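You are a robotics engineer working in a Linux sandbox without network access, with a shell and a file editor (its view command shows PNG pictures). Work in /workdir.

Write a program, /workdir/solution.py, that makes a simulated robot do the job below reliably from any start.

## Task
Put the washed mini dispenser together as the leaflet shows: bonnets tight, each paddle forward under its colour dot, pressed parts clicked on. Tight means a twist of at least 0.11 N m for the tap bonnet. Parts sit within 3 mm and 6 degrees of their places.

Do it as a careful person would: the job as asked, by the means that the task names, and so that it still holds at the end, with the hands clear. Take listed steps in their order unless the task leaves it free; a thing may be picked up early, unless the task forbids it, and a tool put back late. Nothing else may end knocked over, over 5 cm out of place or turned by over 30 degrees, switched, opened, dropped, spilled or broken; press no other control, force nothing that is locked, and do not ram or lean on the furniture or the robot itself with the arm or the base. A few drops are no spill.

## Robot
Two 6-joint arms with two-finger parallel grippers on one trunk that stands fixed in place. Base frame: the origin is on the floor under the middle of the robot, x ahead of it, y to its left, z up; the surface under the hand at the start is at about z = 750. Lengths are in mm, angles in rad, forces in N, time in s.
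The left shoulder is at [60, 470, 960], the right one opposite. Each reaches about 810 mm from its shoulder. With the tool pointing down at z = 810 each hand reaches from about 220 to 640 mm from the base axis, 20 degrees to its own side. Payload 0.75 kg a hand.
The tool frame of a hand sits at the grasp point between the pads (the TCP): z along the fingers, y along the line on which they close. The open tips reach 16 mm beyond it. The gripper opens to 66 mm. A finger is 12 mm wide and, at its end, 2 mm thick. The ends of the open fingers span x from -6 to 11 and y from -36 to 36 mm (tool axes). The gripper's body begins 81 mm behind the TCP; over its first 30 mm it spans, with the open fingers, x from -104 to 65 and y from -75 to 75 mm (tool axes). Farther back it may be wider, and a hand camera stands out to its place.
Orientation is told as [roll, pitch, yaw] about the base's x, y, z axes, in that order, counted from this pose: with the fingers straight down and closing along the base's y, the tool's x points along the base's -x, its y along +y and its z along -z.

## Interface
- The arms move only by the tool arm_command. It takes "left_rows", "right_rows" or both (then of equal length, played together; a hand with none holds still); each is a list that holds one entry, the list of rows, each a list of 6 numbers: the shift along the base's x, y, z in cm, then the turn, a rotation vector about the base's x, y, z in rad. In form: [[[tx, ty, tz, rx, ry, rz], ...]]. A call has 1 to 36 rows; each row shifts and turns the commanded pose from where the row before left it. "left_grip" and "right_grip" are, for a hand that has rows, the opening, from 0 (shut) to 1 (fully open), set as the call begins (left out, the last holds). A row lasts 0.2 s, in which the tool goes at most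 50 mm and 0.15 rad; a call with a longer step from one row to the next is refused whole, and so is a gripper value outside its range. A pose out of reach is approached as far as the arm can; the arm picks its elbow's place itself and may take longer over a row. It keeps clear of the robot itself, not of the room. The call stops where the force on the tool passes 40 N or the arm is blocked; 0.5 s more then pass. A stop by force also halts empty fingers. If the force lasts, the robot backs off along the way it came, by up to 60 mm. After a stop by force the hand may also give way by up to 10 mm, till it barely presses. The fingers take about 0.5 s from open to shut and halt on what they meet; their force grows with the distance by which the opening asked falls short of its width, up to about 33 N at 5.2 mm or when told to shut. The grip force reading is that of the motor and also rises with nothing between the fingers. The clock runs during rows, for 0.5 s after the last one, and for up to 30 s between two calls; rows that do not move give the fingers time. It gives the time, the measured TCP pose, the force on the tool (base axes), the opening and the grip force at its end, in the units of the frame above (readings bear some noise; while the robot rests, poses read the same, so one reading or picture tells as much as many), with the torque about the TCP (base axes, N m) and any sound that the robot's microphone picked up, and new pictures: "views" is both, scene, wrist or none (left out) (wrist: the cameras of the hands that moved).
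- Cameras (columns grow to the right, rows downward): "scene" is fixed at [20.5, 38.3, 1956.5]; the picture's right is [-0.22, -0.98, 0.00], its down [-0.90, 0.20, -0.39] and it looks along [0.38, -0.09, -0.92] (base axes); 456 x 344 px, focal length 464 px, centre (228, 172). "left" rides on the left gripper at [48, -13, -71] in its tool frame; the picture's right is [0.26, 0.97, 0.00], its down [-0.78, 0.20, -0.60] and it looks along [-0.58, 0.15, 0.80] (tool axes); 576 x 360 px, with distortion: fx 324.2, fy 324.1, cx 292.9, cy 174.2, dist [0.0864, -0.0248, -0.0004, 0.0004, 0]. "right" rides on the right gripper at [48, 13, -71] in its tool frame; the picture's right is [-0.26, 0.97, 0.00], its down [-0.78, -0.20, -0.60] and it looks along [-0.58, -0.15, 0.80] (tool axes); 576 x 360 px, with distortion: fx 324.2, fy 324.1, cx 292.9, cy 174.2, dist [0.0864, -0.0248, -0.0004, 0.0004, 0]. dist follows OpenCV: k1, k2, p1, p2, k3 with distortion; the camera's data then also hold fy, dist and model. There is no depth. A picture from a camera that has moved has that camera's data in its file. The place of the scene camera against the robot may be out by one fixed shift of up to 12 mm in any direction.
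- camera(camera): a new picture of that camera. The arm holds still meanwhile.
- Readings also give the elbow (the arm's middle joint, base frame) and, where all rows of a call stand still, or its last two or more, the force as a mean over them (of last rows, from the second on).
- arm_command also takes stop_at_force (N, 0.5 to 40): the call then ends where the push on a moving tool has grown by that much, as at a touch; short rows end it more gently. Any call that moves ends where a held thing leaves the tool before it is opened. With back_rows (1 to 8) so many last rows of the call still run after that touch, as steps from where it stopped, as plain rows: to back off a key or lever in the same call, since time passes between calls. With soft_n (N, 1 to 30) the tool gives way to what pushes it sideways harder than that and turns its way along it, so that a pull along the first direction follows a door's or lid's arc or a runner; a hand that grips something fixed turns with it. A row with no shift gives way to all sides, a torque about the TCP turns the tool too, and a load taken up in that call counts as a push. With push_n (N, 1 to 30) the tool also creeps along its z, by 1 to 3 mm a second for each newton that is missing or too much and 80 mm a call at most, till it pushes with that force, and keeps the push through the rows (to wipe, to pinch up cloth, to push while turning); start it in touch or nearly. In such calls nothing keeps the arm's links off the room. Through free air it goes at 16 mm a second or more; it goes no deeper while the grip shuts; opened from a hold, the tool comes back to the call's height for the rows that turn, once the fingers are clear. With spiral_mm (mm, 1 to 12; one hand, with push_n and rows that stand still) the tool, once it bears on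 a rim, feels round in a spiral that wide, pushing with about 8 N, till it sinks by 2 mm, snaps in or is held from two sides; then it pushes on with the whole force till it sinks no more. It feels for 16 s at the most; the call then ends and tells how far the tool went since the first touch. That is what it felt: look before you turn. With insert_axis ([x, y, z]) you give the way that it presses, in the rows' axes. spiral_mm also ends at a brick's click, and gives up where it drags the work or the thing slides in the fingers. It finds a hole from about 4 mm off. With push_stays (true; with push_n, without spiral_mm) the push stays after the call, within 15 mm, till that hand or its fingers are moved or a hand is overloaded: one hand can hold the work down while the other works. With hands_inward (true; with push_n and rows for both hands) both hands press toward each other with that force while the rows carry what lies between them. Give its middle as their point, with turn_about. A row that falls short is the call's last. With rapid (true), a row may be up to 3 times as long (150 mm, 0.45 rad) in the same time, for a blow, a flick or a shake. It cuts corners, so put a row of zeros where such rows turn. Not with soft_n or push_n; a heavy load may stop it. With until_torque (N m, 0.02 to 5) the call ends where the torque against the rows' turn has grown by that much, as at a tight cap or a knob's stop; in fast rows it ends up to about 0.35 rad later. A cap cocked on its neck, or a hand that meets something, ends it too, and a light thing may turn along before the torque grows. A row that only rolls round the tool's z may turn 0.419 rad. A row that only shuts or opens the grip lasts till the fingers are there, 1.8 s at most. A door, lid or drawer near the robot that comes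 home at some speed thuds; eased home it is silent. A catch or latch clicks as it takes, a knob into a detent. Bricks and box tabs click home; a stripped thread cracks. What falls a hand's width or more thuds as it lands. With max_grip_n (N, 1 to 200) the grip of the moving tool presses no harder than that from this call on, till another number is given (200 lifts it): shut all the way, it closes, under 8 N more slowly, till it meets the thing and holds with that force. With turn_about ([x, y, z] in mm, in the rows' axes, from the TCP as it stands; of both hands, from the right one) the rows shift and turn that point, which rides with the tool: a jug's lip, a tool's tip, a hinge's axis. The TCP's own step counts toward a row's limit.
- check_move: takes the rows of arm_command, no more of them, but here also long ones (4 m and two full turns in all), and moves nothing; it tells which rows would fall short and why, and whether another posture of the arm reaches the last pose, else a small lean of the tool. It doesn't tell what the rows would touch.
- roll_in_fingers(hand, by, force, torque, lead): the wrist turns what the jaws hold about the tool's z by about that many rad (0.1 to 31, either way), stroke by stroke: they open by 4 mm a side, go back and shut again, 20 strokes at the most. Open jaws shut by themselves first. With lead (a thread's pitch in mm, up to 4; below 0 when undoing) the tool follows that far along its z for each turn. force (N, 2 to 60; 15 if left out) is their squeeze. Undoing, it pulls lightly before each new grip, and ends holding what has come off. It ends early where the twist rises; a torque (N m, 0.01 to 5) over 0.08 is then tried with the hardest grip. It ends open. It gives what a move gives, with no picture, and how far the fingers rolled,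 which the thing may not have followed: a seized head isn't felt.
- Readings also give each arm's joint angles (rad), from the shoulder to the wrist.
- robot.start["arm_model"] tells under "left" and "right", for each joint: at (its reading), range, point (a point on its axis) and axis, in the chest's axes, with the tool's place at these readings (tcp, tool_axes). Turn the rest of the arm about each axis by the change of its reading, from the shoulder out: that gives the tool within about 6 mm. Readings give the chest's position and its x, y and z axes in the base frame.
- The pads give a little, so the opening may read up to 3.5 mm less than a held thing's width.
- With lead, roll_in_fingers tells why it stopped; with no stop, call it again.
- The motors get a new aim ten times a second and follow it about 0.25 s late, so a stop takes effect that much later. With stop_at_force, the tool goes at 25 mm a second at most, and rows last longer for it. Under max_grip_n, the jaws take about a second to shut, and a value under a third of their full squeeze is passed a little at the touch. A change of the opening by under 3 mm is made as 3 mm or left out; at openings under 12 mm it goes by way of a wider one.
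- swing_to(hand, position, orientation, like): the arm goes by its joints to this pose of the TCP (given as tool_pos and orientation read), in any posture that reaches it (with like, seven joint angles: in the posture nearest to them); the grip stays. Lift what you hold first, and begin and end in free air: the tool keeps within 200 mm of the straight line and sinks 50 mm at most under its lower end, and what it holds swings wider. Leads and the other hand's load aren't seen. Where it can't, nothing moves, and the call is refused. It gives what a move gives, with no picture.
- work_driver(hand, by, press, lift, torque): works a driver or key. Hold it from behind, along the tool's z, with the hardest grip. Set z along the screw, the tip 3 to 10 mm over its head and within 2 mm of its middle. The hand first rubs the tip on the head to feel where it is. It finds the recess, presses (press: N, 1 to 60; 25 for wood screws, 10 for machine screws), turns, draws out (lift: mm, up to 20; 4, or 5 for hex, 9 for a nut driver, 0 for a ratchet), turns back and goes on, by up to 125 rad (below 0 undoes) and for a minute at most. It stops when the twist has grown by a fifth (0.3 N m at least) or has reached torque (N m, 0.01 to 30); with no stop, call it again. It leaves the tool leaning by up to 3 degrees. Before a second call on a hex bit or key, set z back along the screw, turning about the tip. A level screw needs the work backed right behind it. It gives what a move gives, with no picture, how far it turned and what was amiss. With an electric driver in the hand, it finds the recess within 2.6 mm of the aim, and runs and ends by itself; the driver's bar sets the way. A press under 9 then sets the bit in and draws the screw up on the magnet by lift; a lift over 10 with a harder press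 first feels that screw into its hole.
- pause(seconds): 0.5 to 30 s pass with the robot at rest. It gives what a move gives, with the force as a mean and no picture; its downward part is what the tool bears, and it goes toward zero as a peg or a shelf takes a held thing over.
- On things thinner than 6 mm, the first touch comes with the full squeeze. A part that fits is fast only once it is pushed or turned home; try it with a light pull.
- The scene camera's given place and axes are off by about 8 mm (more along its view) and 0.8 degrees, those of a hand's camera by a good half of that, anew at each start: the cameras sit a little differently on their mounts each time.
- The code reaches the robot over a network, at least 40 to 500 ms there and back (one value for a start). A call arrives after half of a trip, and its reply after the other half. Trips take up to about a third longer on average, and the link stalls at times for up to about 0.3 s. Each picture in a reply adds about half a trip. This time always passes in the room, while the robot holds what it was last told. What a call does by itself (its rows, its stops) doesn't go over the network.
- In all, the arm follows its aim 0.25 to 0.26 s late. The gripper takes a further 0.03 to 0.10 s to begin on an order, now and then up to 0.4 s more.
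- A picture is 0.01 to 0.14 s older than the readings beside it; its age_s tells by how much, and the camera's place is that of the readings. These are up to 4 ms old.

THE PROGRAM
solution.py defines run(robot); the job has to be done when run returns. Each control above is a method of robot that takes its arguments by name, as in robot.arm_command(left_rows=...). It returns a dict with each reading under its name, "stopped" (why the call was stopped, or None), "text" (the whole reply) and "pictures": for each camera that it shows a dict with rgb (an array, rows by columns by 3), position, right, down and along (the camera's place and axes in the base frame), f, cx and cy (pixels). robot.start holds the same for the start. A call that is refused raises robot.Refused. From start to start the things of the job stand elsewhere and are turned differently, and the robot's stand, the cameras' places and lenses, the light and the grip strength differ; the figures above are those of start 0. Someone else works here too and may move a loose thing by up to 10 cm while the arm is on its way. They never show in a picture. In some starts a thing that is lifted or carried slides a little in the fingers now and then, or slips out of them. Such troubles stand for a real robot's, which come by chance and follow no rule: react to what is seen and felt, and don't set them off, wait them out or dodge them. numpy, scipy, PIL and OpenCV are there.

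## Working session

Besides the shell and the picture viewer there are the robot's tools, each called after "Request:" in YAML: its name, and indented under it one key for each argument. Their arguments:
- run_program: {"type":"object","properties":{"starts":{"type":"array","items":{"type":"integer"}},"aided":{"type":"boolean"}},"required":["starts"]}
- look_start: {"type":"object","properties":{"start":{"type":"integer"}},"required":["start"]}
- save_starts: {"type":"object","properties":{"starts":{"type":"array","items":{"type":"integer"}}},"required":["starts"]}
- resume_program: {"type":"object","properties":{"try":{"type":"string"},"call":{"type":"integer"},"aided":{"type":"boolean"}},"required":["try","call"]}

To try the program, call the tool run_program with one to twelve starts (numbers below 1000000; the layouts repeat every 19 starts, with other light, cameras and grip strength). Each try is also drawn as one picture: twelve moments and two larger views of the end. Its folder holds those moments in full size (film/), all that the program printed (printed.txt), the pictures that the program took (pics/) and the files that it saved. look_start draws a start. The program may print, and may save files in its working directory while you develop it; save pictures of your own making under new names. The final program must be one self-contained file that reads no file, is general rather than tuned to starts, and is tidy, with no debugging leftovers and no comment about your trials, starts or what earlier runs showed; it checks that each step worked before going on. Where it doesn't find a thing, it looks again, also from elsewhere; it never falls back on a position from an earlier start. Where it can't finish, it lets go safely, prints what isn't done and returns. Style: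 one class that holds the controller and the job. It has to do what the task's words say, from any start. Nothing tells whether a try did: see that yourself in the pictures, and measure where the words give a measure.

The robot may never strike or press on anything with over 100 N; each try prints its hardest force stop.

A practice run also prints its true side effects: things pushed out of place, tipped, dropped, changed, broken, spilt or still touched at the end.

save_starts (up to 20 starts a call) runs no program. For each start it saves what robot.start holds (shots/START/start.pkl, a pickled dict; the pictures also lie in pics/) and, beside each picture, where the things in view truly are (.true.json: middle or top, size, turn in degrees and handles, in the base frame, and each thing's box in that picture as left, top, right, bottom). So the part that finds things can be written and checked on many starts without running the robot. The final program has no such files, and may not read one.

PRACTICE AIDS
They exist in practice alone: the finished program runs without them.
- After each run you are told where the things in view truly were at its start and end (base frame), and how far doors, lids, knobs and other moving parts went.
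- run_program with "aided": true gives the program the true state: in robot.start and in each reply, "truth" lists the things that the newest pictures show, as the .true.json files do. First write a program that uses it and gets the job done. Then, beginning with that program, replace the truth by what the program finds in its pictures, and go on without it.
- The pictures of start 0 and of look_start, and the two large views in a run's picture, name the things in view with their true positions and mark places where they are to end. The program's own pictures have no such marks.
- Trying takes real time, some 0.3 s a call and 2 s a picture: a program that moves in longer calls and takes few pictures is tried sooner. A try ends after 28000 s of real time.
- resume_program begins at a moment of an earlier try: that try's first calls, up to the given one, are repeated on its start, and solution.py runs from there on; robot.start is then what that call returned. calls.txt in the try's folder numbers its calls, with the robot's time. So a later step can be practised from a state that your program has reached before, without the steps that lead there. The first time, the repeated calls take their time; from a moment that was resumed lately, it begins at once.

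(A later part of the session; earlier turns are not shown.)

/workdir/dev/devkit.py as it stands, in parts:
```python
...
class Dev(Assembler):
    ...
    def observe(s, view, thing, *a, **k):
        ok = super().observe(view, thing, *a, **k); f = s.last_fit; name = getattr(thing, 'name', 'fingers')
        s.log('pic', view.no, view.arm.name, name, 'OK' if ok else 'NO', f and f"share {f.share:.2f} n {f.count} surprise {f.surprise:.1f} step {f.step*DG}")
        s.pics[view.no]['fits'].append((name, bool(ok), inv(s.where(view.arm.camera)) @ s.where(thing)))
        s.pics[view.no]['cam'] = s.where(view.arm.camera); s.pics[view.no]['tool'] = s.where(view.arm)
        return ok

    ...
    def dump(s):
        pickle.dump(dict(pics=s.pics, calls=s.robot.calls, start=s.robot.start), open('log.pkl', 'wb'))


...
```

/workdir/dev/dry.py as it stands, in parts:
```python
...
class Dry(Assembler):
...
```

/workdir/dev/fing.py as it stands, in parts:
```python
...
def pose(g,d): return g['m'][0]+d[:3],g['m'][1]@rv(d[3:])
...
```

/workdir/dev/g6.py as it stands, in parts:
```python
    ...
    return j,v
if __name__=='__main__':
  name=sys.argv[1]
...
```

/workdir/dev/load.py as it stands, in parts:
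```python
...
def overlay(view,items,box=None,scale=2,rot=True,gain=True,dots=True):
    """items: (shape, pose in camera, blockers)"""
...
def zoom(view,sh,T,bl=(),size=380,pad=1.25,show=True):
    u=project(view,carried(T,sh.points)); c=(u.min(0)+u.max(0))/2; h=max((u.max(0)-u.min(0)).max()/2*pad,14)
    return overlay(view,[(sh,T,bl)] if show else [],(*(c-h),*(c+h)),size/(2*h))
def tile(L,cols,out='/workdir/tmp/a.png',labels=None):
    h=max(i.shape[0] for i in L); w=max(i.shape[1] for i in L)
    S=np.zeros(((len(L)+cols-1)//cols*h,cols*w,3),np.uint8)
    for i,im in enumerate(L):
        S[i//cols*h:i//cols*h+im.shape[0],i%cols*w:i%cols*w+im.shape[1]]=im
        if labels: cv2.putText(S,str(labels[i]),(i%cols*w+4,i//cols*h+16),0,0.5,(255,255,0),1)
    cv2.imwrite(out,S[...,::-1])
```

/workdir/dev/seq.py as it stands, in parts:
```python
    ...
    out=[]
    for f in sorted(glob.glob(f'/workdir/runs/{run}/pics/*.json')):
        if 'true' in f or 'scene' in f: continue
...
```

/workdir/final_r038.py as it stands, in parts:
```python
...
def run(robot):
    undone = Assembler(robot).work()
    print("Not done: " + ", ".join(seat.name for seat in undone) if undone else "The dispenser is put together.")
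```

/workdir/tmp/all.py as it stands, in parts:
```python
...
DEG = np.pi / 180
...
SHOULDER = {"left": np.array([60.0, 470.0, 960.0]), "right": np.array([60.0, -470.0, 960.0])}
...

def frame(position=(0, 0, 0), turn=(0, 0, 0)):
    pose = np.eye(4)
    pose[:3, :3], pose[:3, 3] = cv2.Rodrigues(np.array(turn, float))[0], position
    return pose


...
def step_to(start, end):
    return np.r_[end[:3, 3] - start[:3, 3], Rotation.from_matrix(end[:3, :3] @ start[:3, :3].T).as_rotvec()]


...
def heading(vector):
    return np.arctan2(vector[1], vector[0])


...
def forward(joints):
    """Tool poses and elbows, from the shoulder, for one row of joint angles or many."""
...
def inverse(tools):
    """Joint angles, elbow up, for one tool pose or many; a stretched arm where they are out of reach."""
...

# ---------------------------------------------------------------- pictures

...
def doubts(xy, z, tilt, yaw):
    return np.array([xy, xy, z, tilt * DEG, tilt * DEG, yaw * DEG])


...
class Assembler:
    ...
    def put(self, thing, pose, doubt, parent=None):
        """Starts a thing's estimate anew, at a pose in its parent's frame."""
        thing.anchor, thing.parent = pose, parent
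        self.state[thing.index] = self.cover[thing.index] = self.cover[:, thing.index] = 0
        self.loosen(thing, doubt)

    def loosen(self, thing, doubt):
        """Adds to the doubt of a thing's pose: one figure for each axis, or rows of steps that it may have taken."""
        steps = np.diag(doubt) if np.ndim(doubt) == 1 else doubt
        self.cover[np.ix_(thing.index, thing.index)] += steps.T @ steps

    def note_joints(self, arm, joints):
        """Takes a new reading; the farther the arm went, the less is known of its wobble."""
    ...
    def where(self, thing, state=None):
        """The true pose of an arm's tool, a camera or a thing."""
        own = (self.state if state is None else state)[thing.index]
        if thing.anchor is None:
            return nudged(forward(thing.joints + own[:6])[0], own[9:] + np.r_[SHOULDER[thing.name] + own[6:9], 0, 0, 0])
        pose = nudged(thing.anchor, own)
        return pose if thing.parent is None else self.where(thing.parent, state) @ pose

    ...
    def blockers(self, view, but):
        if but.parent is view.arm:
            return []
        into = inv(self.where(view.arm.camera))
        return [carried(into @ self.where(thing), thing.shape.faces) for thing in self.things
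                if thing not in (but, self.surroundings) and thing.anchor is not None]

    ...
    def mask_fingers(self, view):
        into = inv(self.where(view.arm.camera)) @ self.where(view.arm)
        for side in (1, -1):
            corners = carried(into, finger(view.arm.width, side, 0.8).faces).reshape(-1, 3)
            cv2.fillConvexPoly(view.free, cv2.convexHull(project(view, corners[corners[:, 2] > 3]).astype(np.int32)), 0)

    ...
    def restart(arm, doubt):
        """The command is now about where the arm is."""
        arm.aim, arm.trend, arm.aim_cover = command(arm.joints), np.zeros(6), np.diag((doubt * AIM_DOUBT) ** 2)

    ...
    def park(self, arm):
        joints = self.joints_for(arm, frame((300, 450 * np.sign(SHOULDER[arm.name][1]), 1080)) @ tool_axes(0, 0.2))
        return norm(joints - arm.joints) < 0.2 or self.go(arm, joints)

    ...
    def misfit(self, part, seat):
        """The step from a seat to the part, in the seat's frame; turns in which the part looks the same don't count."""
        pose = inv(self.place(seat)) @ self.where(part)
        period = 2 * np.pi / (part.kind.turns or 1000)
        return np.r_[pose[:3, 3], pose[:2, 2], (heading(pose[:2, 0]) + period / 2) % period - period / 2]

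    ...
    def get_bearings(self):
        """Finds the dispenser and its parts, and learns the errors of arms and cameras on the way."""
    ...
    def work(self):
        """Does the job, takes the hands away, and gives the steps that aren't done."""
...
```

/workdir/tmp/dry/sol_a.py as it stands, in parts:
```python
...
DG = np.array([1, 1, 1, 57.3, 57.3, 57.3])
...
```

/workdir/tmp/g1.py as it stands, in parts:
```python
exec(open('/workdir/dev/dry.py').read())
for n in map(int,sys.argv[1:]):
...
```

```bash
cd /workdir && cat > dev/rep.py <<'EOF'
# offline replay of an unaided run: its pictures in order, a perfect arm between them
exec(open('/workdir/dev/dry.py').read())
_match=match
def match(*a,**k):
    Assembler.last_fit=_match(*a,**k); return Assembler.last_fit
class Out(Exception): pass
class Rep(Dry):
    verbose=True
    def __init__(s,run):
        Dry.__init__(s,int(run.split('start')[1])); s.run=run; s.no=0; s.robot.start=s.robot.start
        s.files=[f[:-5] for f in sorted(glob.glob(f'/workdir/runs/{run}/pics/*.json')) if 'true' not in f and 'scene' not in f and not os.path.basename(f).startswith('000')]
        s.at=0; s.reply['pictures']=dict(s.reply['pictures'])
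    def log(s,*a): print(f'[{s.no}]',*a,flush=True)
    def load(s,k):
        f=s.files[k]; p=json.load(open(f+'.json')); name=f.split('_')[-1]; arm=getattr(s,name)
        ax=Rotation.from_matrix(np.array([p['right'],p['down'],p['along']]).T).as_rotvec()
        return f,p,arm,inverse(frame(p['position']-SHOULDER[name],ax)@inv(arm.camera.anchor))
    def snap(s,arm,grip=None):
        if grip is not None: arm.width=grip
        if s.at>=len(s.files): raise Out
        def off(k):
            f,p,a,q=s.load(k); return norm(step_to(forward(q)[0],forward(arm.joints)[0])[:3]) if a is arm else 999
        if off(s.at)>45:
            ks=[k for k in range(s.at,min(s.at+8,len(s.files))) if off(k)<45]
            s.log('DIVERGED',round(off(s.at)),ks)
            if ks: s.at=ks[0]
            elif off(s.at)==999: raise Out
        f,p,a,q=s.load(s.at); s.at+=1; s.no=int(os.path.basename(f)[:3])
        p['rgb']=cv2.imread(f+'.png')[...,::-1]; s.reply['pictures'][arm.name]=p
        arm.joints=arm.last if hasattr(arm,'last') else arm.joints
        s.note_joints(arm,q); arm.last=q; s.restart(arm,1)
        view=Assembler.take_view(s,arm); s.mask_fingers(view); s.view=view
        return view
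    take_view,track,review,shown,spot_dispenser,search,calibrate_camera=[getattr(Assembler,n) for n in 'take_view track review shown spot_dispenser search calibrate_camera'.split()]
    def observe(s,view,thing,*a,**k):
        ok=Assembler.observe(s,view,thing,*a,**k); f=s.last_fit; name=getattr(thing,'name','fingers')
        s.log('pic',name,'OK' if ok else 'NO',f and f"share {f.share:.2f} n {f.count} surprise {f.surprise:.1f} step {f.step*DG}", s.where(thing)[:3,3]); return ok
    def state_of(s,tag,arm,part=None,goal=None):
        s.log(tag,*(['part',(s.misfit(part,goal) if isinstance(goal,Record) else step_to(goal,s.where(part)))*DG] if part else []))
    def do_step(s,seat):
        ok=Dry.do_step(s,seat); k=[q is seat for q in s.steps].index(True)
        if ok:
            v=s.view; s.view=None
            pickle.dump({k:v for k,v in vars(s).items() if k!='robot'},open(f'/workdir/tmp/rep_{s.run}_{k}.pkl','wb')); s.view=v
        return ok
def resume(run,k):
    j=Rep(run); vars(j).update(pickle.load(open(f'/workdir/tmp/rep_{run}_{k}.pkl','rb'))); return j
if __name__=='__main__' and sys.argv[0].endswith('rep.py'):
    j=Rep(sys.argv[1])
    try: print([s.name for s in j.work()])
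    except Out: print('OUT')
EOF
(timeout 560 python3 dev/rep.py 041_start321 > tmp/rep321.txt 2>&1 &) ; timeout 560 python3 dev/rep.py 041_start320 > tmp/rep320.txt 2>&1; sleep 5; grep -c . tmp/rep32?.txt; grep DIVERGED tmp/rep32?.txt; tail -60 tmp/rep321.txt | cut -c1-170
```

```text
tmp/rep320.txt:203
tmp/rep321.txt:110
tmp/rep320.txt:[109] DIVERGED 999 [31, 32]
tmp/rep320.txt:[145] DIVERGED 56 []
tmp/rep320.txt:[149] DIVERGED 82 []
tmp/rep321.txt:[87] DIVERGED 999 []
[41] route 1 2 30 [20. 20.]
[44] pic dispenser OK share 0.96 n 304 surprise 1.3 step [-0.38 -0.41 -0.36 -0.06 -0.03 -0.14] [469.5  -0.5 750. ]
[44] route 1 2 30 [20. 20.]
[47] pic collar OK share 0.96 n 510 surprise 1.0 step [ 0.02 -1.06  1.43 -0.02 -0.02 -0.01] [357.21 255.55 752.65]
[47] pic filter OK share 1.00 n 70 surprise 1.2 step [ 0.12 -1.2   1.73 -0.02 -0.18 -0.11] [386.85 381.41 752.37]
[47] route 1 2 30 [20. 20.]
[49] pic filter OK share 0.96 n 55 surprise 1.5 step [ 0.06 -1.15  0.41  0.05 -0.16 -0.03] [386.92 381.6  751.8 ]
[49] pic baffle OK share 0.93 n 121 surprise 1.5 step [-0.34 -0.76  2.72  0.47  0.06  0.03] [497.48 261.29 751.05]
[49] pic spike OK share 0.81 n 144 surprise 0.7 step [-0.07 -0.52  0.86 -0.61 -0.14 -0.1 ] [337.46 389.55 753.2 ]
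[49] beyond 10.029531643733662
[49] STEP 0 baffle
[49] plan right baffle -inf
[49] plan left baffle -2.9
[49] spot baffle (-175, -20, 0) 7
[49] plan right baffle -1.0
[49] plan left baffle -2.6
[49] take left baffle -2.9 lean 28
[49] route 1 2 30 [20. 20.]
[53] pic baffle OK share 0.79 n 227 surprise 1.7 step [ 0.5  -1.41  0.15 -0.1  -0.08 -0.21] [497.33 260.88 750.39]
[53] pic baffle OK share 0.77 n 227 surprise 1.5 step [ 0.5  -1.41  0.17 -0.11 -0.14 -0.26] [496.82 261.08 750.27]
[53] pic baffle OK share 0.78 n 227 surprise 1.4 step [ 0.5  -1.42  0.17 -0.11 -0.15 -0.27] [496.71 261.12 750.24]
[53] at grasp [-0.    0.   -0.   -0.02 -0.02  0.  ]
[53] width 17.0 9
[60] pic baffle OK share 0.77 n 196 surprise 2.7 step [-0.39  0.46  1.01 -2.81 -0.87 -0.32] [496.62 262.83 782.31]
[60] pic baffle OK share 0.77 n 195 surprise 1.0 step [-0.39  0.46  1.03 -2.84 -0.98 -0.29] [496.62 262.86 782.31]
[60] pic baffle OK share 0.77 n 197 surprise 0.4 step [-0.39  0.45  1.04 -2.83 -1.26 -0.17] [496.63 262.86 782.3 ]
[60] spin merit -2.1929329046937434
[60] route 113 4 349 [14.64 13.17]
[64] pic dispenser OK share 0.99 n 67 surprise 1.3 step [ 1.1  -0.46  0.43 -0.09  0.05  0.01] [469.36  -0.22 750.  ]
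[64] pic baffle OK share 0.76 n 197 surprise 0.4 step [-0.03 -0.02  0.02  0.06 -0.05 -0.05] [509.1   -0.63 939.31]
[64] pic baffle OK share 0.76 n 195 surprise 0.3 step [-0.04 -0.01  0.06  0.1  -0.11 -0.03] [509.13  -0.67 939.3 ]
[64] pic baffle OK share 0.77 n 193 surprise 1.2 step [-0.26  0.08  0.6   0.37 -1.12  1.06] [509.42  -1.16 939.17]
[64] seen part [ 0.23 -0.67 39.31 -1.07  1.45  0.03]
[67] pic dispenser OK share 0.98 n 94 surprise 0.9 step [-0.04 -0.17  0.29 -0.01 -0.02  0.02] [469.43  -0.31 750.  ]
[67] pic baffle OK share 0.72 n 197 surprise 0.2 step [ 0.01  0.04 -0.04  0.04 -0.01  0.05] [508.86   0.3  918.39]
[67] pic baffle OK share 0.73 n 195 surprise 0.1 step [ 0.02  0.04 -0.05  0.06 -0.08  0.09] [508.85   0.31 918.4 ]
[67] pic baffle OK share 0.77 n 194 surprise 0.9 step [-0.    0.02  1.23 -0.16 -0.01  0.03] [509.72  -0.41 917.78]
[67] seen part [-0.07  0.37 18.39 -0.5   0.45 -0.11]
[67] settled part [-0.07  0.37 18.39 -0.5   0.45 -0.11]
[67] lower 8 0 0 part [ 0.   -0.   10.39 -0.14  0.08 -0.12]
[67] lower 8 0.0 0 part [-0.    0.    8.   -0.02 -0.05 -0.12]
[75] pic dispenser OK share 1.00 n 66 surprise 0.7 step [-0.12 -0.    0.18 -0.05 -0.02 -0.05] [469.46  -0.28 750.  ]
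[75] pic baffle NO share 0.59 n 234 surprise 4.2 step [ 0.87 -3.59 -1.45 -1.46  0.24  0.73] [508.95  -0.06 908.  ]
[75] pic baffle OK share 0.81 n 219 surprise 4.5 step [ 0.51 -6.73  3.6   0.62  0.   -0.12] [508.64  -0.21 900.36]
[75] pic baffle OK share 0.84 n 216 surprise 1.7 step [ 0.44 -6.5   5.4   1.85  0.08 -0.26] [509.93  -1.29 899.68]
[75] misfit baffle [ 0.96 -1.26 -0.32  1.63 -0.93 -0.13] False  
[75] tool merit 1.625556812149028 [ 0.81  0.79  0.78 -0.01  1.1   0.02] 27.999999999999993
[75] route 3 3 192 [ 8.49 20.  ]
[75] route 13 3 60 [20.    1.72]
[75] press 6 [-0.  0. -0.]
[75] press 13 [0. 0. 0.]
[75] press 18 [0. 0. 0.]
[87] pic dispenser OK share 1.00 n 73 surprise 2.2 step [ 0.23  0.41  1.   -0.21 -0.02 -0.17] [469.36   0.12 750.  ]
[87] pic baffle OK share 0.90 n 185 surprise 3.6 step [ 1.47 -0.68  1.52  0.9  -0.68 -1.42] [509.87   1.05 898.66]
[87] pic baffle OK share 0.96 n 184 surprise 2.0 step [ 1.38 -0.96  2.38  0.69 -0.72 -1.58] [510.45   1.46 898.07]
[87] misfit baffle [ 1.6   1.09 -9.93  1.24  0.89 -0.01] True  
[87] tool merit 1.5756960074302802 [ 0.81  0.8   0.77 -0.01  1.1   0.02] 27.999999999999993
[87] route 1 2 30 [15.07  1.73]
[87] DIVERGED 999 []
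OUT
```

```bash
cd /workdir && python3 - <<'EOF'
s=open('dev/rep.py').read()
s=s.replace("search,calibrate_camera=[","search,calibrate_camera,press=[").replace("search calibrate_camera'","search calibrate_camera press'")
s=s[:s.index("if __name__")]+'''
def skipped(run,k,no):
    """survey, then the first k steps as done, going on at picture no"""
    f=f'/workdir/tmp/rep_{run}_s.pkl'; j=Rep(run)
    if os.path.exists(f): vars(j).update(pickle.load(open(f,'rb')))
    else:
        j.get_bearings(); j.view=None; pickle.dump({k:v for k,v in vars(j).items() if k!='robot'},open(f,'wb'))
    for p in j.parts: print(p.name,None if p.anchor is None else (j.where(p)[:3,3],round(heading(j.where(p)[:2,0])/DEG)))
    for seat in j.steps[:k]:
        p=[p for p in j.parts if p.name==seat.name and p.parent is None][0]; j.put(p,seat.pose.copy(),doubts(.5,.3,.5,.5),seat.base); seat.part=p
    j.at=[int(os.path.basename(f)[:3]) for f in j.files].index(no); j.loosen(j.dispenser,doubts(2,0,0,.5)); j.park(j.left); j.park(j.right)
    return j
if __name__=='__main__' and sys.argv[0].endswith('rep.py'):
    k=int(sys.argv[2]); j=skipped(sys.argv[1],k,int(sys.argv[3]))
    try: all(j.do_step(seat) for seat in j.steps[k:])
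    except Out: print('OUT')
'''
open('dev/rep.py','w').write(s)
EOF
(timeout 300 python3 dev/rep.py 041_start321 6 274 > tmp/rep321.txt 2>&1 &) ; timeout 300 python3 dev/rep.py 041_start320 5 262 > tmp/rep320.txt 2>&1; sleep 15; grep -v '^\[' tmp/rep321.txt; grep DIVERGED tmp/rep32?.txt; grep -A45 'STEP 9' tmp/rep321.txt | tail -22 | cut -c1-170; grep -A25 'STEP 10' tmp/rep321.txt | cut -c1-170; echo; grep -A110 'STEP 5' tmp/rep320.txt | grep -v ' spot \|plan ' | cut -c1-170
```

```text
baffle (array([497.48, 261.33, 751.15]), 0)
collar (array([357.07, 255.82, 753.49]), 0)
spike (array([337.46, 389.55, 753.2 ]), 0)
filter (array([386.78, 381.71, 752.09]), 0)
pan (array([ 521.34, -277.59,  754.07]), 178)
grille (array([ 434.77, -274.67,  763.2 ]), -2)
plunger (array([ 367.54, -159.68,  753.51]), 0)
plunger (array([ 305.51, -157.73,  753.55]), 0)
spring (array([ 365.73, -209.82,  754.07]), 0)
spring (array([ 303.3 , -206.92,  753.54]), 0)
bonnet (array([ 551.18, -119.91,  749.33]), 0)
bonnet (array([ 362.7 , -266.08,  754.43]), 0)
red paddle (array([ 350.15, -323.18,  754.46]), -2)
blue paddle (array([ 348.26, -382.93,  754.24]), -3)
OUT
tmp/rep320.txt:[269] DIVERGED 62 [56]
tmp/rep320.txt:[282] DIVERGED 104 []
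tmp/rep320.txt:[289] DIVERGED 135 []
tmp/rep320.txt:[291] DIVERGED 121 []
tmp/rep320.txt:[299] DIVERGED 175 []
tmp/rep321.txt:[345] DIVERGED 65 []
tmp/rep321.txt:[347] DIVERGED 68 []
tmp/rep321.txt:[353] DIVERGED 270 []
tmp/rep321.txt:[356] DIVERGED 120 []
tmp/rep321.txt:[359] DIVERGED 111 []

[49] STEP 5 grille
[49] relay right -inf 1.3292143827407472 [-205.   10.    0.] -55.0
[49] take right grille 2.1 lean 8
[49] route 1 2 30 [20. 20.]
[262] pic grille OK share 0.80 n 436 surprise 1.7 step [ 1.26 -0.55  0.34 -0.28  0.07  0.18] [ 425.76 -332.56  762.57]
[262] pic grille OK share 0.79 n 436 surprise 1.1 step [ 1.27 -0.55  0.35 -0.27  0.01  0.17] [ 425.75 -331.86  762.56]
[262] pic grille OK share 0.79 n 437 surprise 1.0 step [ 1.27 -0.55  0.35 -0.27  0.01  0.17] [ 425.75 -331.77  762.56]
[262] at grasp [-0.   -0.    0.    0.02 -0.01 -0.  ]
[262] width 6.4 9
[269] pic grille OK share 0.66 n 228 surprise 2.3 step [ 0.34  0.94  0.88 -2.01  0.86  0.66] [ 424.8  -333.86  796.18]
[269] pic grille OK share 0.90 n 226 surprise 2.6 step [ 0.46  2.16  0.36 -7.78  1.61  1.5 ] [ 425.45 -333.94  797.35]
[269] pic grille OK share 0.91 n 224 surprise 0.9 step [ 0.47  2.2   0.36 -8.    1.64  1.54] [ 425.47 -333.95  797.37]
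[269] spin merit -0.7953135290455926
[269] route 44 6 231 [20.    2.91]
[269] set part [ 0.    0.    4.    0.02 -0.01  0.  ]
[269] set part [ 0.    0.   -3.   -0.04  0.02  0.  ]
[269] DIVERGED 62 [56]
[282] pic grille NO share 0.27 n 220 surprise 1.0 step [-0.92 -0.92 -1.19  0.37 -0.42 -0.08] [242.01 -37.43 750.  ]
[282] pic grille NO share 0.23 n 244 surprise 0.8 step [ 1.4  -0.47  0.95  0.33 -0.11  0.01] [242.01 -37.43 750.  ]
[282] pic grille NO share 0.29 n 287 surprise 1.3 step [-0.36  5.85  3.61  0.09 -0.49  0.18] [242.01 -37.43 750.  ]
[282] route 1 2 179 [ 9.73 17.71]
[282] DIVERGED 104 []
[289] pic grille NO share 0.33 n 99 surprise 1.2 step [-0.3   1.16  0.77  0.27  0.92 -0.65] [242.01 -37.43 750.  ]
[289] pic grille NO share 0.23 n 98 surprise 0.7 step [ 0.66  0.66 -0.42 -0.1   0.58  0.53] [242.01 -37.43 750.  ]
[289] pic grille NO share 0.35 n 181 surprise 2.9 step [-1.83 10.89  3.48  0.78 -4.37  6.62] [242.01 -37.43 750.  ]
[289] route 6 3 167 [20.   17.72]
[289] DIVERGED 135 []
[291] pic grille NO share 0.29 n 207 surprise 1.9 step [ 0.94  2.16  2.62 -0.56 -0.42  0.25] [242.01 -37.43 750.  ]
[291] pic grille NO share 0.30 n 201 surprise 1.5 step [ 1.15  2.41  1.19 -0.13 -0.2   0.98] [242.01 -37.43 750.  ]
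[291] pic grille NO share 0.32 n 273 surprise 2.6 step [ 5.67  7.08  9.78  0.02 -0.81  3.39] [242.01 -37.43 750.  ]
[291] route 1 2 30 [20. 20.]
[291] DIVERGED 121 []
[299] route 1 2 30 [20. 20.]
[299] DIVERGED 175 []
[301] pic grille OK share 0.89 n 381 surprise 0.0 step [-0. -0.  0. -0.  0.  0.] [283.77  -5.33 750.23]
[301] take right grille 1.5 lean 28
[301] route 1 2 30 [20.    8.48]
[308] pic grille OK share 0.91 n 256 surprise 0.6 step [-0.13  0.24  0.13 -0.06  0.03  0.  ] [283.86  -5.52 750.31]
[308] at grasp [-0.    0.   -0.   -0.01 -0.    0.  ]
[308] width 6.4 9
[310] pic grille NO share 0.22 n 264 surprise 1.4 step [ 0.28  0.92  0.5   0.04  0.75 -1.28] [270.19  -0.11 808.18]
[310] pic grille NO share 0.22 n 263 surprise 1.2 step [ 0.4   1.53 -0.44 -0.8   1.   -1.22] [270.19  -0.11 808.18]
[310] pic grille NO share 0.28 n 411 surprise 3.3 step [ -3.62 -17.93   4.73  12.18  -3.35  -0.97] [270.19  -0.11 808.18]
[310] spin merit 0.8582940726339767
[310] route 1 2 40 [20.    2.12]
[310] set part [-0.    0.    4.    0.03 -0.15 -0.14]
[310] set part [-0.    0.   -3.   -0.01  0.12  0.1 ]
[318] pic grille OK share 0.93 n 296 surprise 0.3 step [ 0.25  0.2  -0.03 -0.01  0.02  0.12] [283.91  -5.47 750.47]
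[318] take right grille 1.6 lean 28
[318] route 1 2 30 [20.   8.8]
[320] pic grille OK share 0.93 n 390 surprise 1.1 step [-0.1  -0.4  -0.18  0.   -0.11  0.06] [283.67  -5.41 750.36]
[320] at grasp [ 0.   -0.    0.    0.    0.01  0.  ]
[320] width 6.4 9
[327] pic grille NO share 0.24 n 274 surprise 1.3 step [-0.04 -0.12  0.11  0.48  0.47  1.9 ] [281.57   2.67 819.54]
[327] pic grille NO share 0.23 n 279 surprise 1.2 step [ 0.26 -1.01  0.73  1.46 -0.17  0.66] [281.57   2.67 819.54]
[327] pic grille NO share 0.30 n 255 surprise 2.3 step [ 0.64  1.26 -0.7  -1.79  2.59 -7.16] [281.57   2.67 819.54]
[327] spin merit 0.6033686307656745
[327] route 1 2 30 [20.    1.87]
[327] set part [ 0.    0.    4.    0.03 -0.16 -0.14]
[327] set part [ 0.    0.   -3.   -0.02  0.11  0.1 ]
[329] pic grille OK share 0.92 n 384 surprise 0.2 step [-0.21 -0.13  0.04  0.06 -0.07  0.12] [283.63  -5.53 750.24]
[329] take right grille 1.2 lean 28
[329] route 1 2 30 [20.    8.42]
[336] pic grille OK share 0.93 n 245 surprise 0.9 step [ 0.21  0.31  0.34 -0.08  0.01  0.01] [283.95  -5.53 750.29]
```

```bash
cd /workdir && awk '{if(NR>1) printf "%s:%.1f ", $1,$2-p; p=$2}' runs/041_start320/calls.txt | tr ' ' '\n' | sed -n 222,331p | tr '\n' ' '; echo; echo; for d in runs/03[3-9]_*; do [ -f $d/dev.txt ] && grep -A14 'relay right' $d/dev.txt >/dev/null && awk -v d=$d '/STEP 5/{f=1} /STEP 6/{f=0} f&&/relay|take|at grasp|width/{print d, $0}' $d/dev.txt | cut -c1-150; done | awk '/relay/{c[$1]=1} {if(c[$1]) print}' | head -70; grep -n 'bonnet' tmp/rep321.txt | head
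```

```text
223:10.2 224:2.6 225:2.9 226:2.4 227:2.1 228:1.3 229:3.1 230:1.4 231:9.2 232:1.9 233:1.0 234:2.8 235:2.9 236:1.5 237:1.4 238:1.1 239:3.5 240:1.7 241:3.0 242:1.1 243:3.3 244:2.9 245:1.6 246:1.5 247:1.0 248:3.7 249:1.7 250:2.9 251:1.1 252:2.7 253:2.7 254:1.7 255:1.5 256:1.0 257:3.7 258:1.7 259:3.0 260:1.0 261:2.6 262:2.6 263:1.7 264:1.4 265:1.1 266:3.5 267:1.8 268:2.9 269:1.0 270:3.1 271:3.0 272:1.7 273:1.4 274:1.1 275:3.5 276:1.3 277:2.9 278:1.1 279:3.4 280:3.0 281:1.7 282:1.5 283:1.1 284:3.5 285:1.8 286:2.9 287:1.1 288:2.6 289:2.6 290:1.7 291:1.5 292:1.1 293:3.4 294:1.3 295:2.9 296:1.0 297:2.6 298:2.7 299:1.7 300:1.5 301:1.0 302:3.5 303:1.8 304:3.0 305:1.1 306:2.8 307:2.6 308:1.7 309:1.5 310:1.1 311:3.4 312:1.8 313:3.0 314:1.1 315:2.5 316:2.7 317:1.7 318:1.5 319:1.0 320:3.5 321:1.3 322:2.9 323:1.0 324:2.6 325:2.8 326:1.6 327:1.5 328:1.1 329:3.5 330:1.3 331:7.4 

runs/036_start133 [251 863s] relay right -inf 2.6675937812516493 [-220.   70.    0.] -10.0
runs/036_start133 [251 863s] take right grille 6.8 lean 0 here 3.8 there 3.0 q [1.1  0.74 1.42 0.05 1.01 1.31]
runs/036_start133 [256 880s] at grasp [ 0.58  0.41  0.12 -0.27  0.09  0.14]
runs/036_start133 [257 882s] width 6.8 33.2
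runs/036_start133 [266 922s] take right grille 1.4 lean 28 here 0.9 there 2.0 q [ 0.99  0.61  1.67 -0.64  0.73  1.53]
runs/036_start133 [271 934s] at grasp [ 0.56  0.2  -0.33 -0.13  0.02  0.21]
runs/036_start133 [272 935s] width 6.8 33.5
runs/036_start136 [197 818s] relay right -inf 2.5880515659622754 [-175.   20.    0.] 14.999999999999998
runs/036_start136 [197 818s] take right grille 5.7 lean 0 here 3.7 there 2.1 q [ 1.12  0.92  1.06 -0.02  1.18 -2.3 ]
runs/036_start136 [202 843s] at grasp [ 0.18  0.51  1.29  0.43  0.22 -0.22]
runs/036_start136 [203 845s] width 6.8 33.0
runs/036_start136 [213 894s] take right grille 3.2 lean 28 here 2.3 there 2.3 q [ 1.17  0.84  1.22 -0.59  1.01  1.52]
runs/036_start136 [218 913s] at grasp [ 0.63  0.47  1.42  0.56  0.45 -0.43]
runs/036_start136 [219 915s] width 6.8 33.0
runs/036_start137 [229 905s] relay right -inf 0.9297947571034018 [-220.   70.    0.] -10.0
runs/036_start137 [229 905s] take right grille 7.0 lean 0 here 3.9 there 3.1 q [0.98 0.68 1.54 0.03 0.91 1.19]
runs/036_start137 [233 924s] at grasp [ 0.33  0.53 -0.86  0.01  0.06 -0.04]
runs/036_start137 [234 925s] width 6.7 33.3
runs/036_start137 [243 971s] take right grille 0.9 lean 28 here 2.0 there 0.4 q [ 0.84  0.58  1.74 -0.69  0.59  1.43]
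runs/036_start137 [248 986s] at grasp [ 0.64 -0.34 -1.08 -0.26 -0.    0.2 ]
runs/036_start137 [249 988s] width 6.7 33.4
runs/036_start140 [229 836s] relay right -inf 1.380403094304081 [-205.   10.    0.] -55.0
runs/036_start140 [229 836s] take right grille 4.4 lean 0 here 3.3 there 1.1 q [ 1.15  0.66  1.59 -0.05  0.88 -1.  ]
runs/036_start140 [235 854s] at grasp [ 0.55 -0.56  0.19  0.23  0.26 -0.09]
runs/036_start140 [236 855s] width 6.8 32.8
runs/036_start140 [245 895s] take right grille 2.0 lean 28 here 1.5 there 2.0 q [ 1.14  0.63  1.64 -0.7   0.73  1.58]
runs/036_start140 [250 909s] at grasp [ 0.6   0.68 -0.19  0.23 -0.11 -0.18]
runs/036_start140 [251 911s] width 6.8 32.8
runs/036_start141 [289 1110s] relay right -inf 1.9851740827537805 [-195.  -20.    0.] -10.0
runs/036_start141 [289 1110s] take right grille 0.3 lean 21 here -0.7 there 2.1 q [ 1.16  0.82  1.31 -0.39  0.93  1.55]
runs/036_start141 [294 1130s] at grasp [ 0.47 -0.36 -0.1   0.38 -0.07 -0.33]
runs/036_start141 [295 1131s] width 6.9 34.0
runs/036_start141 [304 1171s] take left grille 2.1 lean 28 here 2.1 there 2.5 q [-1.04  0.78  1.35  0.58  0.79 -1.33]
runs/036_start141 [310 1199s] at grasp [ 0.09 -0.24 -0.19  0.26  0.06 -0.45]
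runs/036_start141 [311 1200s] width 6.9 33.1
runs/036_start142 [229 893s] relay right -inf 2.303959781345811 [-160.   60.    0.] -10.0
runs/036_start142 [229 893s] take right grille 1.3 lean 0 here 3.4 there -2.1 q [ 1.04  0.75  1.39  0.04  0.98 -1.9 ]
runs/036_start142 [234 908s] at grasp [ 0.25 -0.56 -1.46 -0.06 -0.2  -1.17]
runs/036_start142 [235 909s] width 6.8 33.5
runs/036_start142 [245 958s] take right grille 2.2 lean 28 here 2.1 there 1.6 q [ 1.08  0.56  1.77 -0.71  0.71  1.69]
runs/036_start142 [251 979s] at grasp [-0.17  0.69 -0.2   0.03 -0.11  0.2 ]
runs/036_start142 [252 980s] width 6.8 32.6
runs/036_start142 [272 1046s] take right grille 1.6 lean 28 here 1.6 there 1.5 q [ 1.09  0.56  1.78 -0.73  0.7   1.72]
runs/036_start142 [278 1061s] at grasp [-0.27  0.04 -0.86 -0.05  0.34  0.41]
runs/036_start142 [279 1063s] width 6.8 33.5
runs/036_start142 [293 1118s] take right grille 2.6 lean 25 here 2.2 there 1.7 q [ 1.07  0.55  1.77 -0.64  0.71  1.63]
runs/036_start142 [299 1134s] at grasp [-0.37 -0.09 -0.95  0.13  0.41 -0.23]
runs/036_start142 [300 1135s] width 6.8 32.8
runs/036_start143 [181 691s] relay right -inf 2.666815579217065 [-205.   20.    0.] -55.0
runs/036_start143 [181 691s] take right grille 6.9 lean 0 here 3.7 there 3.2 q [ 1.19  0.84  1.23 -0.03  1.09 -1.03]
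runs/036_start143 [187 712s] at grasp [-0.56  1.49  0.53  0.12 -0.14  0.  ]
runs/036_start143 [188 713s] width 6.7 32.9
runs/036_start143 [197 754s] take right grille 3.1 lean 28 here 2.2 there 2.4 q [ 1.17  0.77  1.36 -0.62  0.89  1.43]
runs/036_start143 [202 770s] at grasp [ 1.01  0.12 -0.24 -0.19  0.24 -0.66]
runs/036_start143 [203 771s] width 6.7 32.7
runs/036_start144 [228 892s] relay right -inf 1.518486650363376 [-160.   60.    0.] -10.0
runs/036_start144 [228 892s] take right grille 2.2 lean 0 here 3.6 there -1.4 q [ 1.06  0.75  1.4   0.01  0.99 -1.91]
runs/036_start144 [234 913s] at grasp [ 0.71  0.35  0.07 -0.17 -0.08 -0.23]
runs/036_start144 [235 915s] width 6.8 30.1
runs/036_start144 [244 946s] relay right -inf 1.6989706753972726 [-160.   60.    0.] -10.0
runs/036_start144 [244 946s] take right grille 2.2 lean 0 here 3.6 there -1.4 q [ 1.06  0.75  1.4   0.01  0.99 -1.91]
runs/036_start144 [250 961s] at grasp [ 0.54  0.75  0.68  0.03 -0.09  0.19]
runs/036_start144 [251 962s] width 6.8 29.7
runs/036_start144 [261 1011s] take right grille 2.2 lean 28 here 2.1 there 1.6 q [ 1.1   0.55  1.79 -0.7   0.7   1.62]
runs/036_start144 [267 1032s] at grasp [-0.09  1.19 -0.58  0.3   0.02  0.4 ]
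runs/036_start144 [268 1033s] width 6.8 29.8
runs/036_start147 [228 824s] relay right -inf 2.432334895639923 [-220.   70.    0.] -10.0
runs/036_start147 [228 824s] take right grille 6.9 lean 0 here 3.8 there 3.1 q [1.03 0.82 1.26 0.03 1.07 1.22]
runs/036_start147 [233 844s] at grasp [ 0.22  0.23 -0.68  0.04 -0.39 -0.24]
runs/036_start147 [234 846s] width 6.7 32.7
22:[23] pic bonnet OK share 0.76 n 67 surprise 0.5 step [ 0.11  0.19  0.26 -0.87  0.3   0.21] [ 551.12 -122.16  749.91]
27:[27] pic bonnet OK share 0.67 n 55 surprise 1.5 step [ 0.7   0.66  0.83 -0.3   0.33  0.19] [ 551.31 -120.99  749.48]
28:[27] pic bonnet OK share 0.97 n 88 surprise 0.3 step [-0.    0.09 -0.12  0.34 -0.36 -0.24] [ 362.62 -266.    754.13]
33:[30] pic bonnet OK share 0.59 n 54 surprise 0.9 step [ 0.33 -0.16  0.22  0.12  0.03 -0.02] [ 551.37 -120.64  749.21]
34:[30] pic bonnet OK share 0.96 n 54 surprise 0.4 step [-0.05  0.09 -0.22 -0.03 -0.03 -0.01] [ 362.57 -266.13  754.23]
40:[33] pic bonnet OK share 0.81 n 52 surprise 0.6 step [ 0.07  0.22 -0.17 -0.11  0.08  0.04] [ 551.35 -120.51  749.31]
41:[33] pic bonnet OK share 0.97 n 80 surprise 1.1 step [ 0.01 -0.22 -0.09 -0.12 -0.04 -0.01] [ 362.54 -266.16  754.32]
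70:bonnet (array([ 551.18, -119.91,  749.33]), 0)
71:bonnet (array([ 362.7 , -266.08,  754.43]), 0)
```

```bash
cd /workdir && cat > dev/r1.py <<'EOF'
exec(open('/workdir/dev/rep.py').read().split("if __name__")[0])
class R(Rep):
    def search(s,view,part):
        ok=Assembler.search(s,view,part)
        if ok and part.name=='bonnet':
            s.L.append(overlay(view,[(part.shape,inv(s.where(view.arm.camera))@s.where(part),s.blockers(view,part))],scale=1.5)); s.L.append(zoom(view,part.shape,inv(s.where(view.arm.camera))@s.where(part),size=540,pad=2,show=False))
        return ok
    def survey(s,arm,spots,parts):
        Assembler.survey(s,arm,spots,parts); raise Out
j=R('041_start321'); j.L=[]
try: j.get_bearings()
except Out: pass
tile(j.L,2)
EOF
python3 dev/r1.py | grep bonnet
```

```text
[23] pic bonnet OK share 0.76 n 67 surprise 0.5 step [ 0.11  0.19  0.26 -0.87  0.3   0.21] [ 551.12 -122.16  749.91]
[27] pic bonnet OK share 0.67 n 55 surprise 1.5 step [ 0.7   0.66  0.83 -0.3   0.33  0.19] [ 551.31 -120.99  749.48]
[27] pic bonnet OK share 0.97 n 88 surprise 0.3 step [-0.    0.09 -0.12  0.34 -0.36 -0.24] [ 362.62 -266.    754.13]
[30] pic bonnet OK share 0.59 n 54 surprise 0.9 step [ 0.33 -0.16  0.22  0.12  0.03 -0.02] [ 551.37 -120.64  749.21]
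[30] pic bonnet OK share 0.96 n 54 surprise 0.4 step [-0.05  0.09 -0.22 -0.03 -0.03 -0.01] [ 362.57 -266.13  754.23]
[33] pic bonnet OK share 0.81 n 52 surprise 0.6 step [ 0.07  0.22 -0.17 -0.11  0.08  0.04] [ 551.35 -120.51  749.31]
[33] pic bonnet OK share 0.97 n 80 surprise 1.1 step [ 0.01 -0.22 -0.09 -0.12 -0.04 -0.01] [ 362.54 -266.16  754.32]
```

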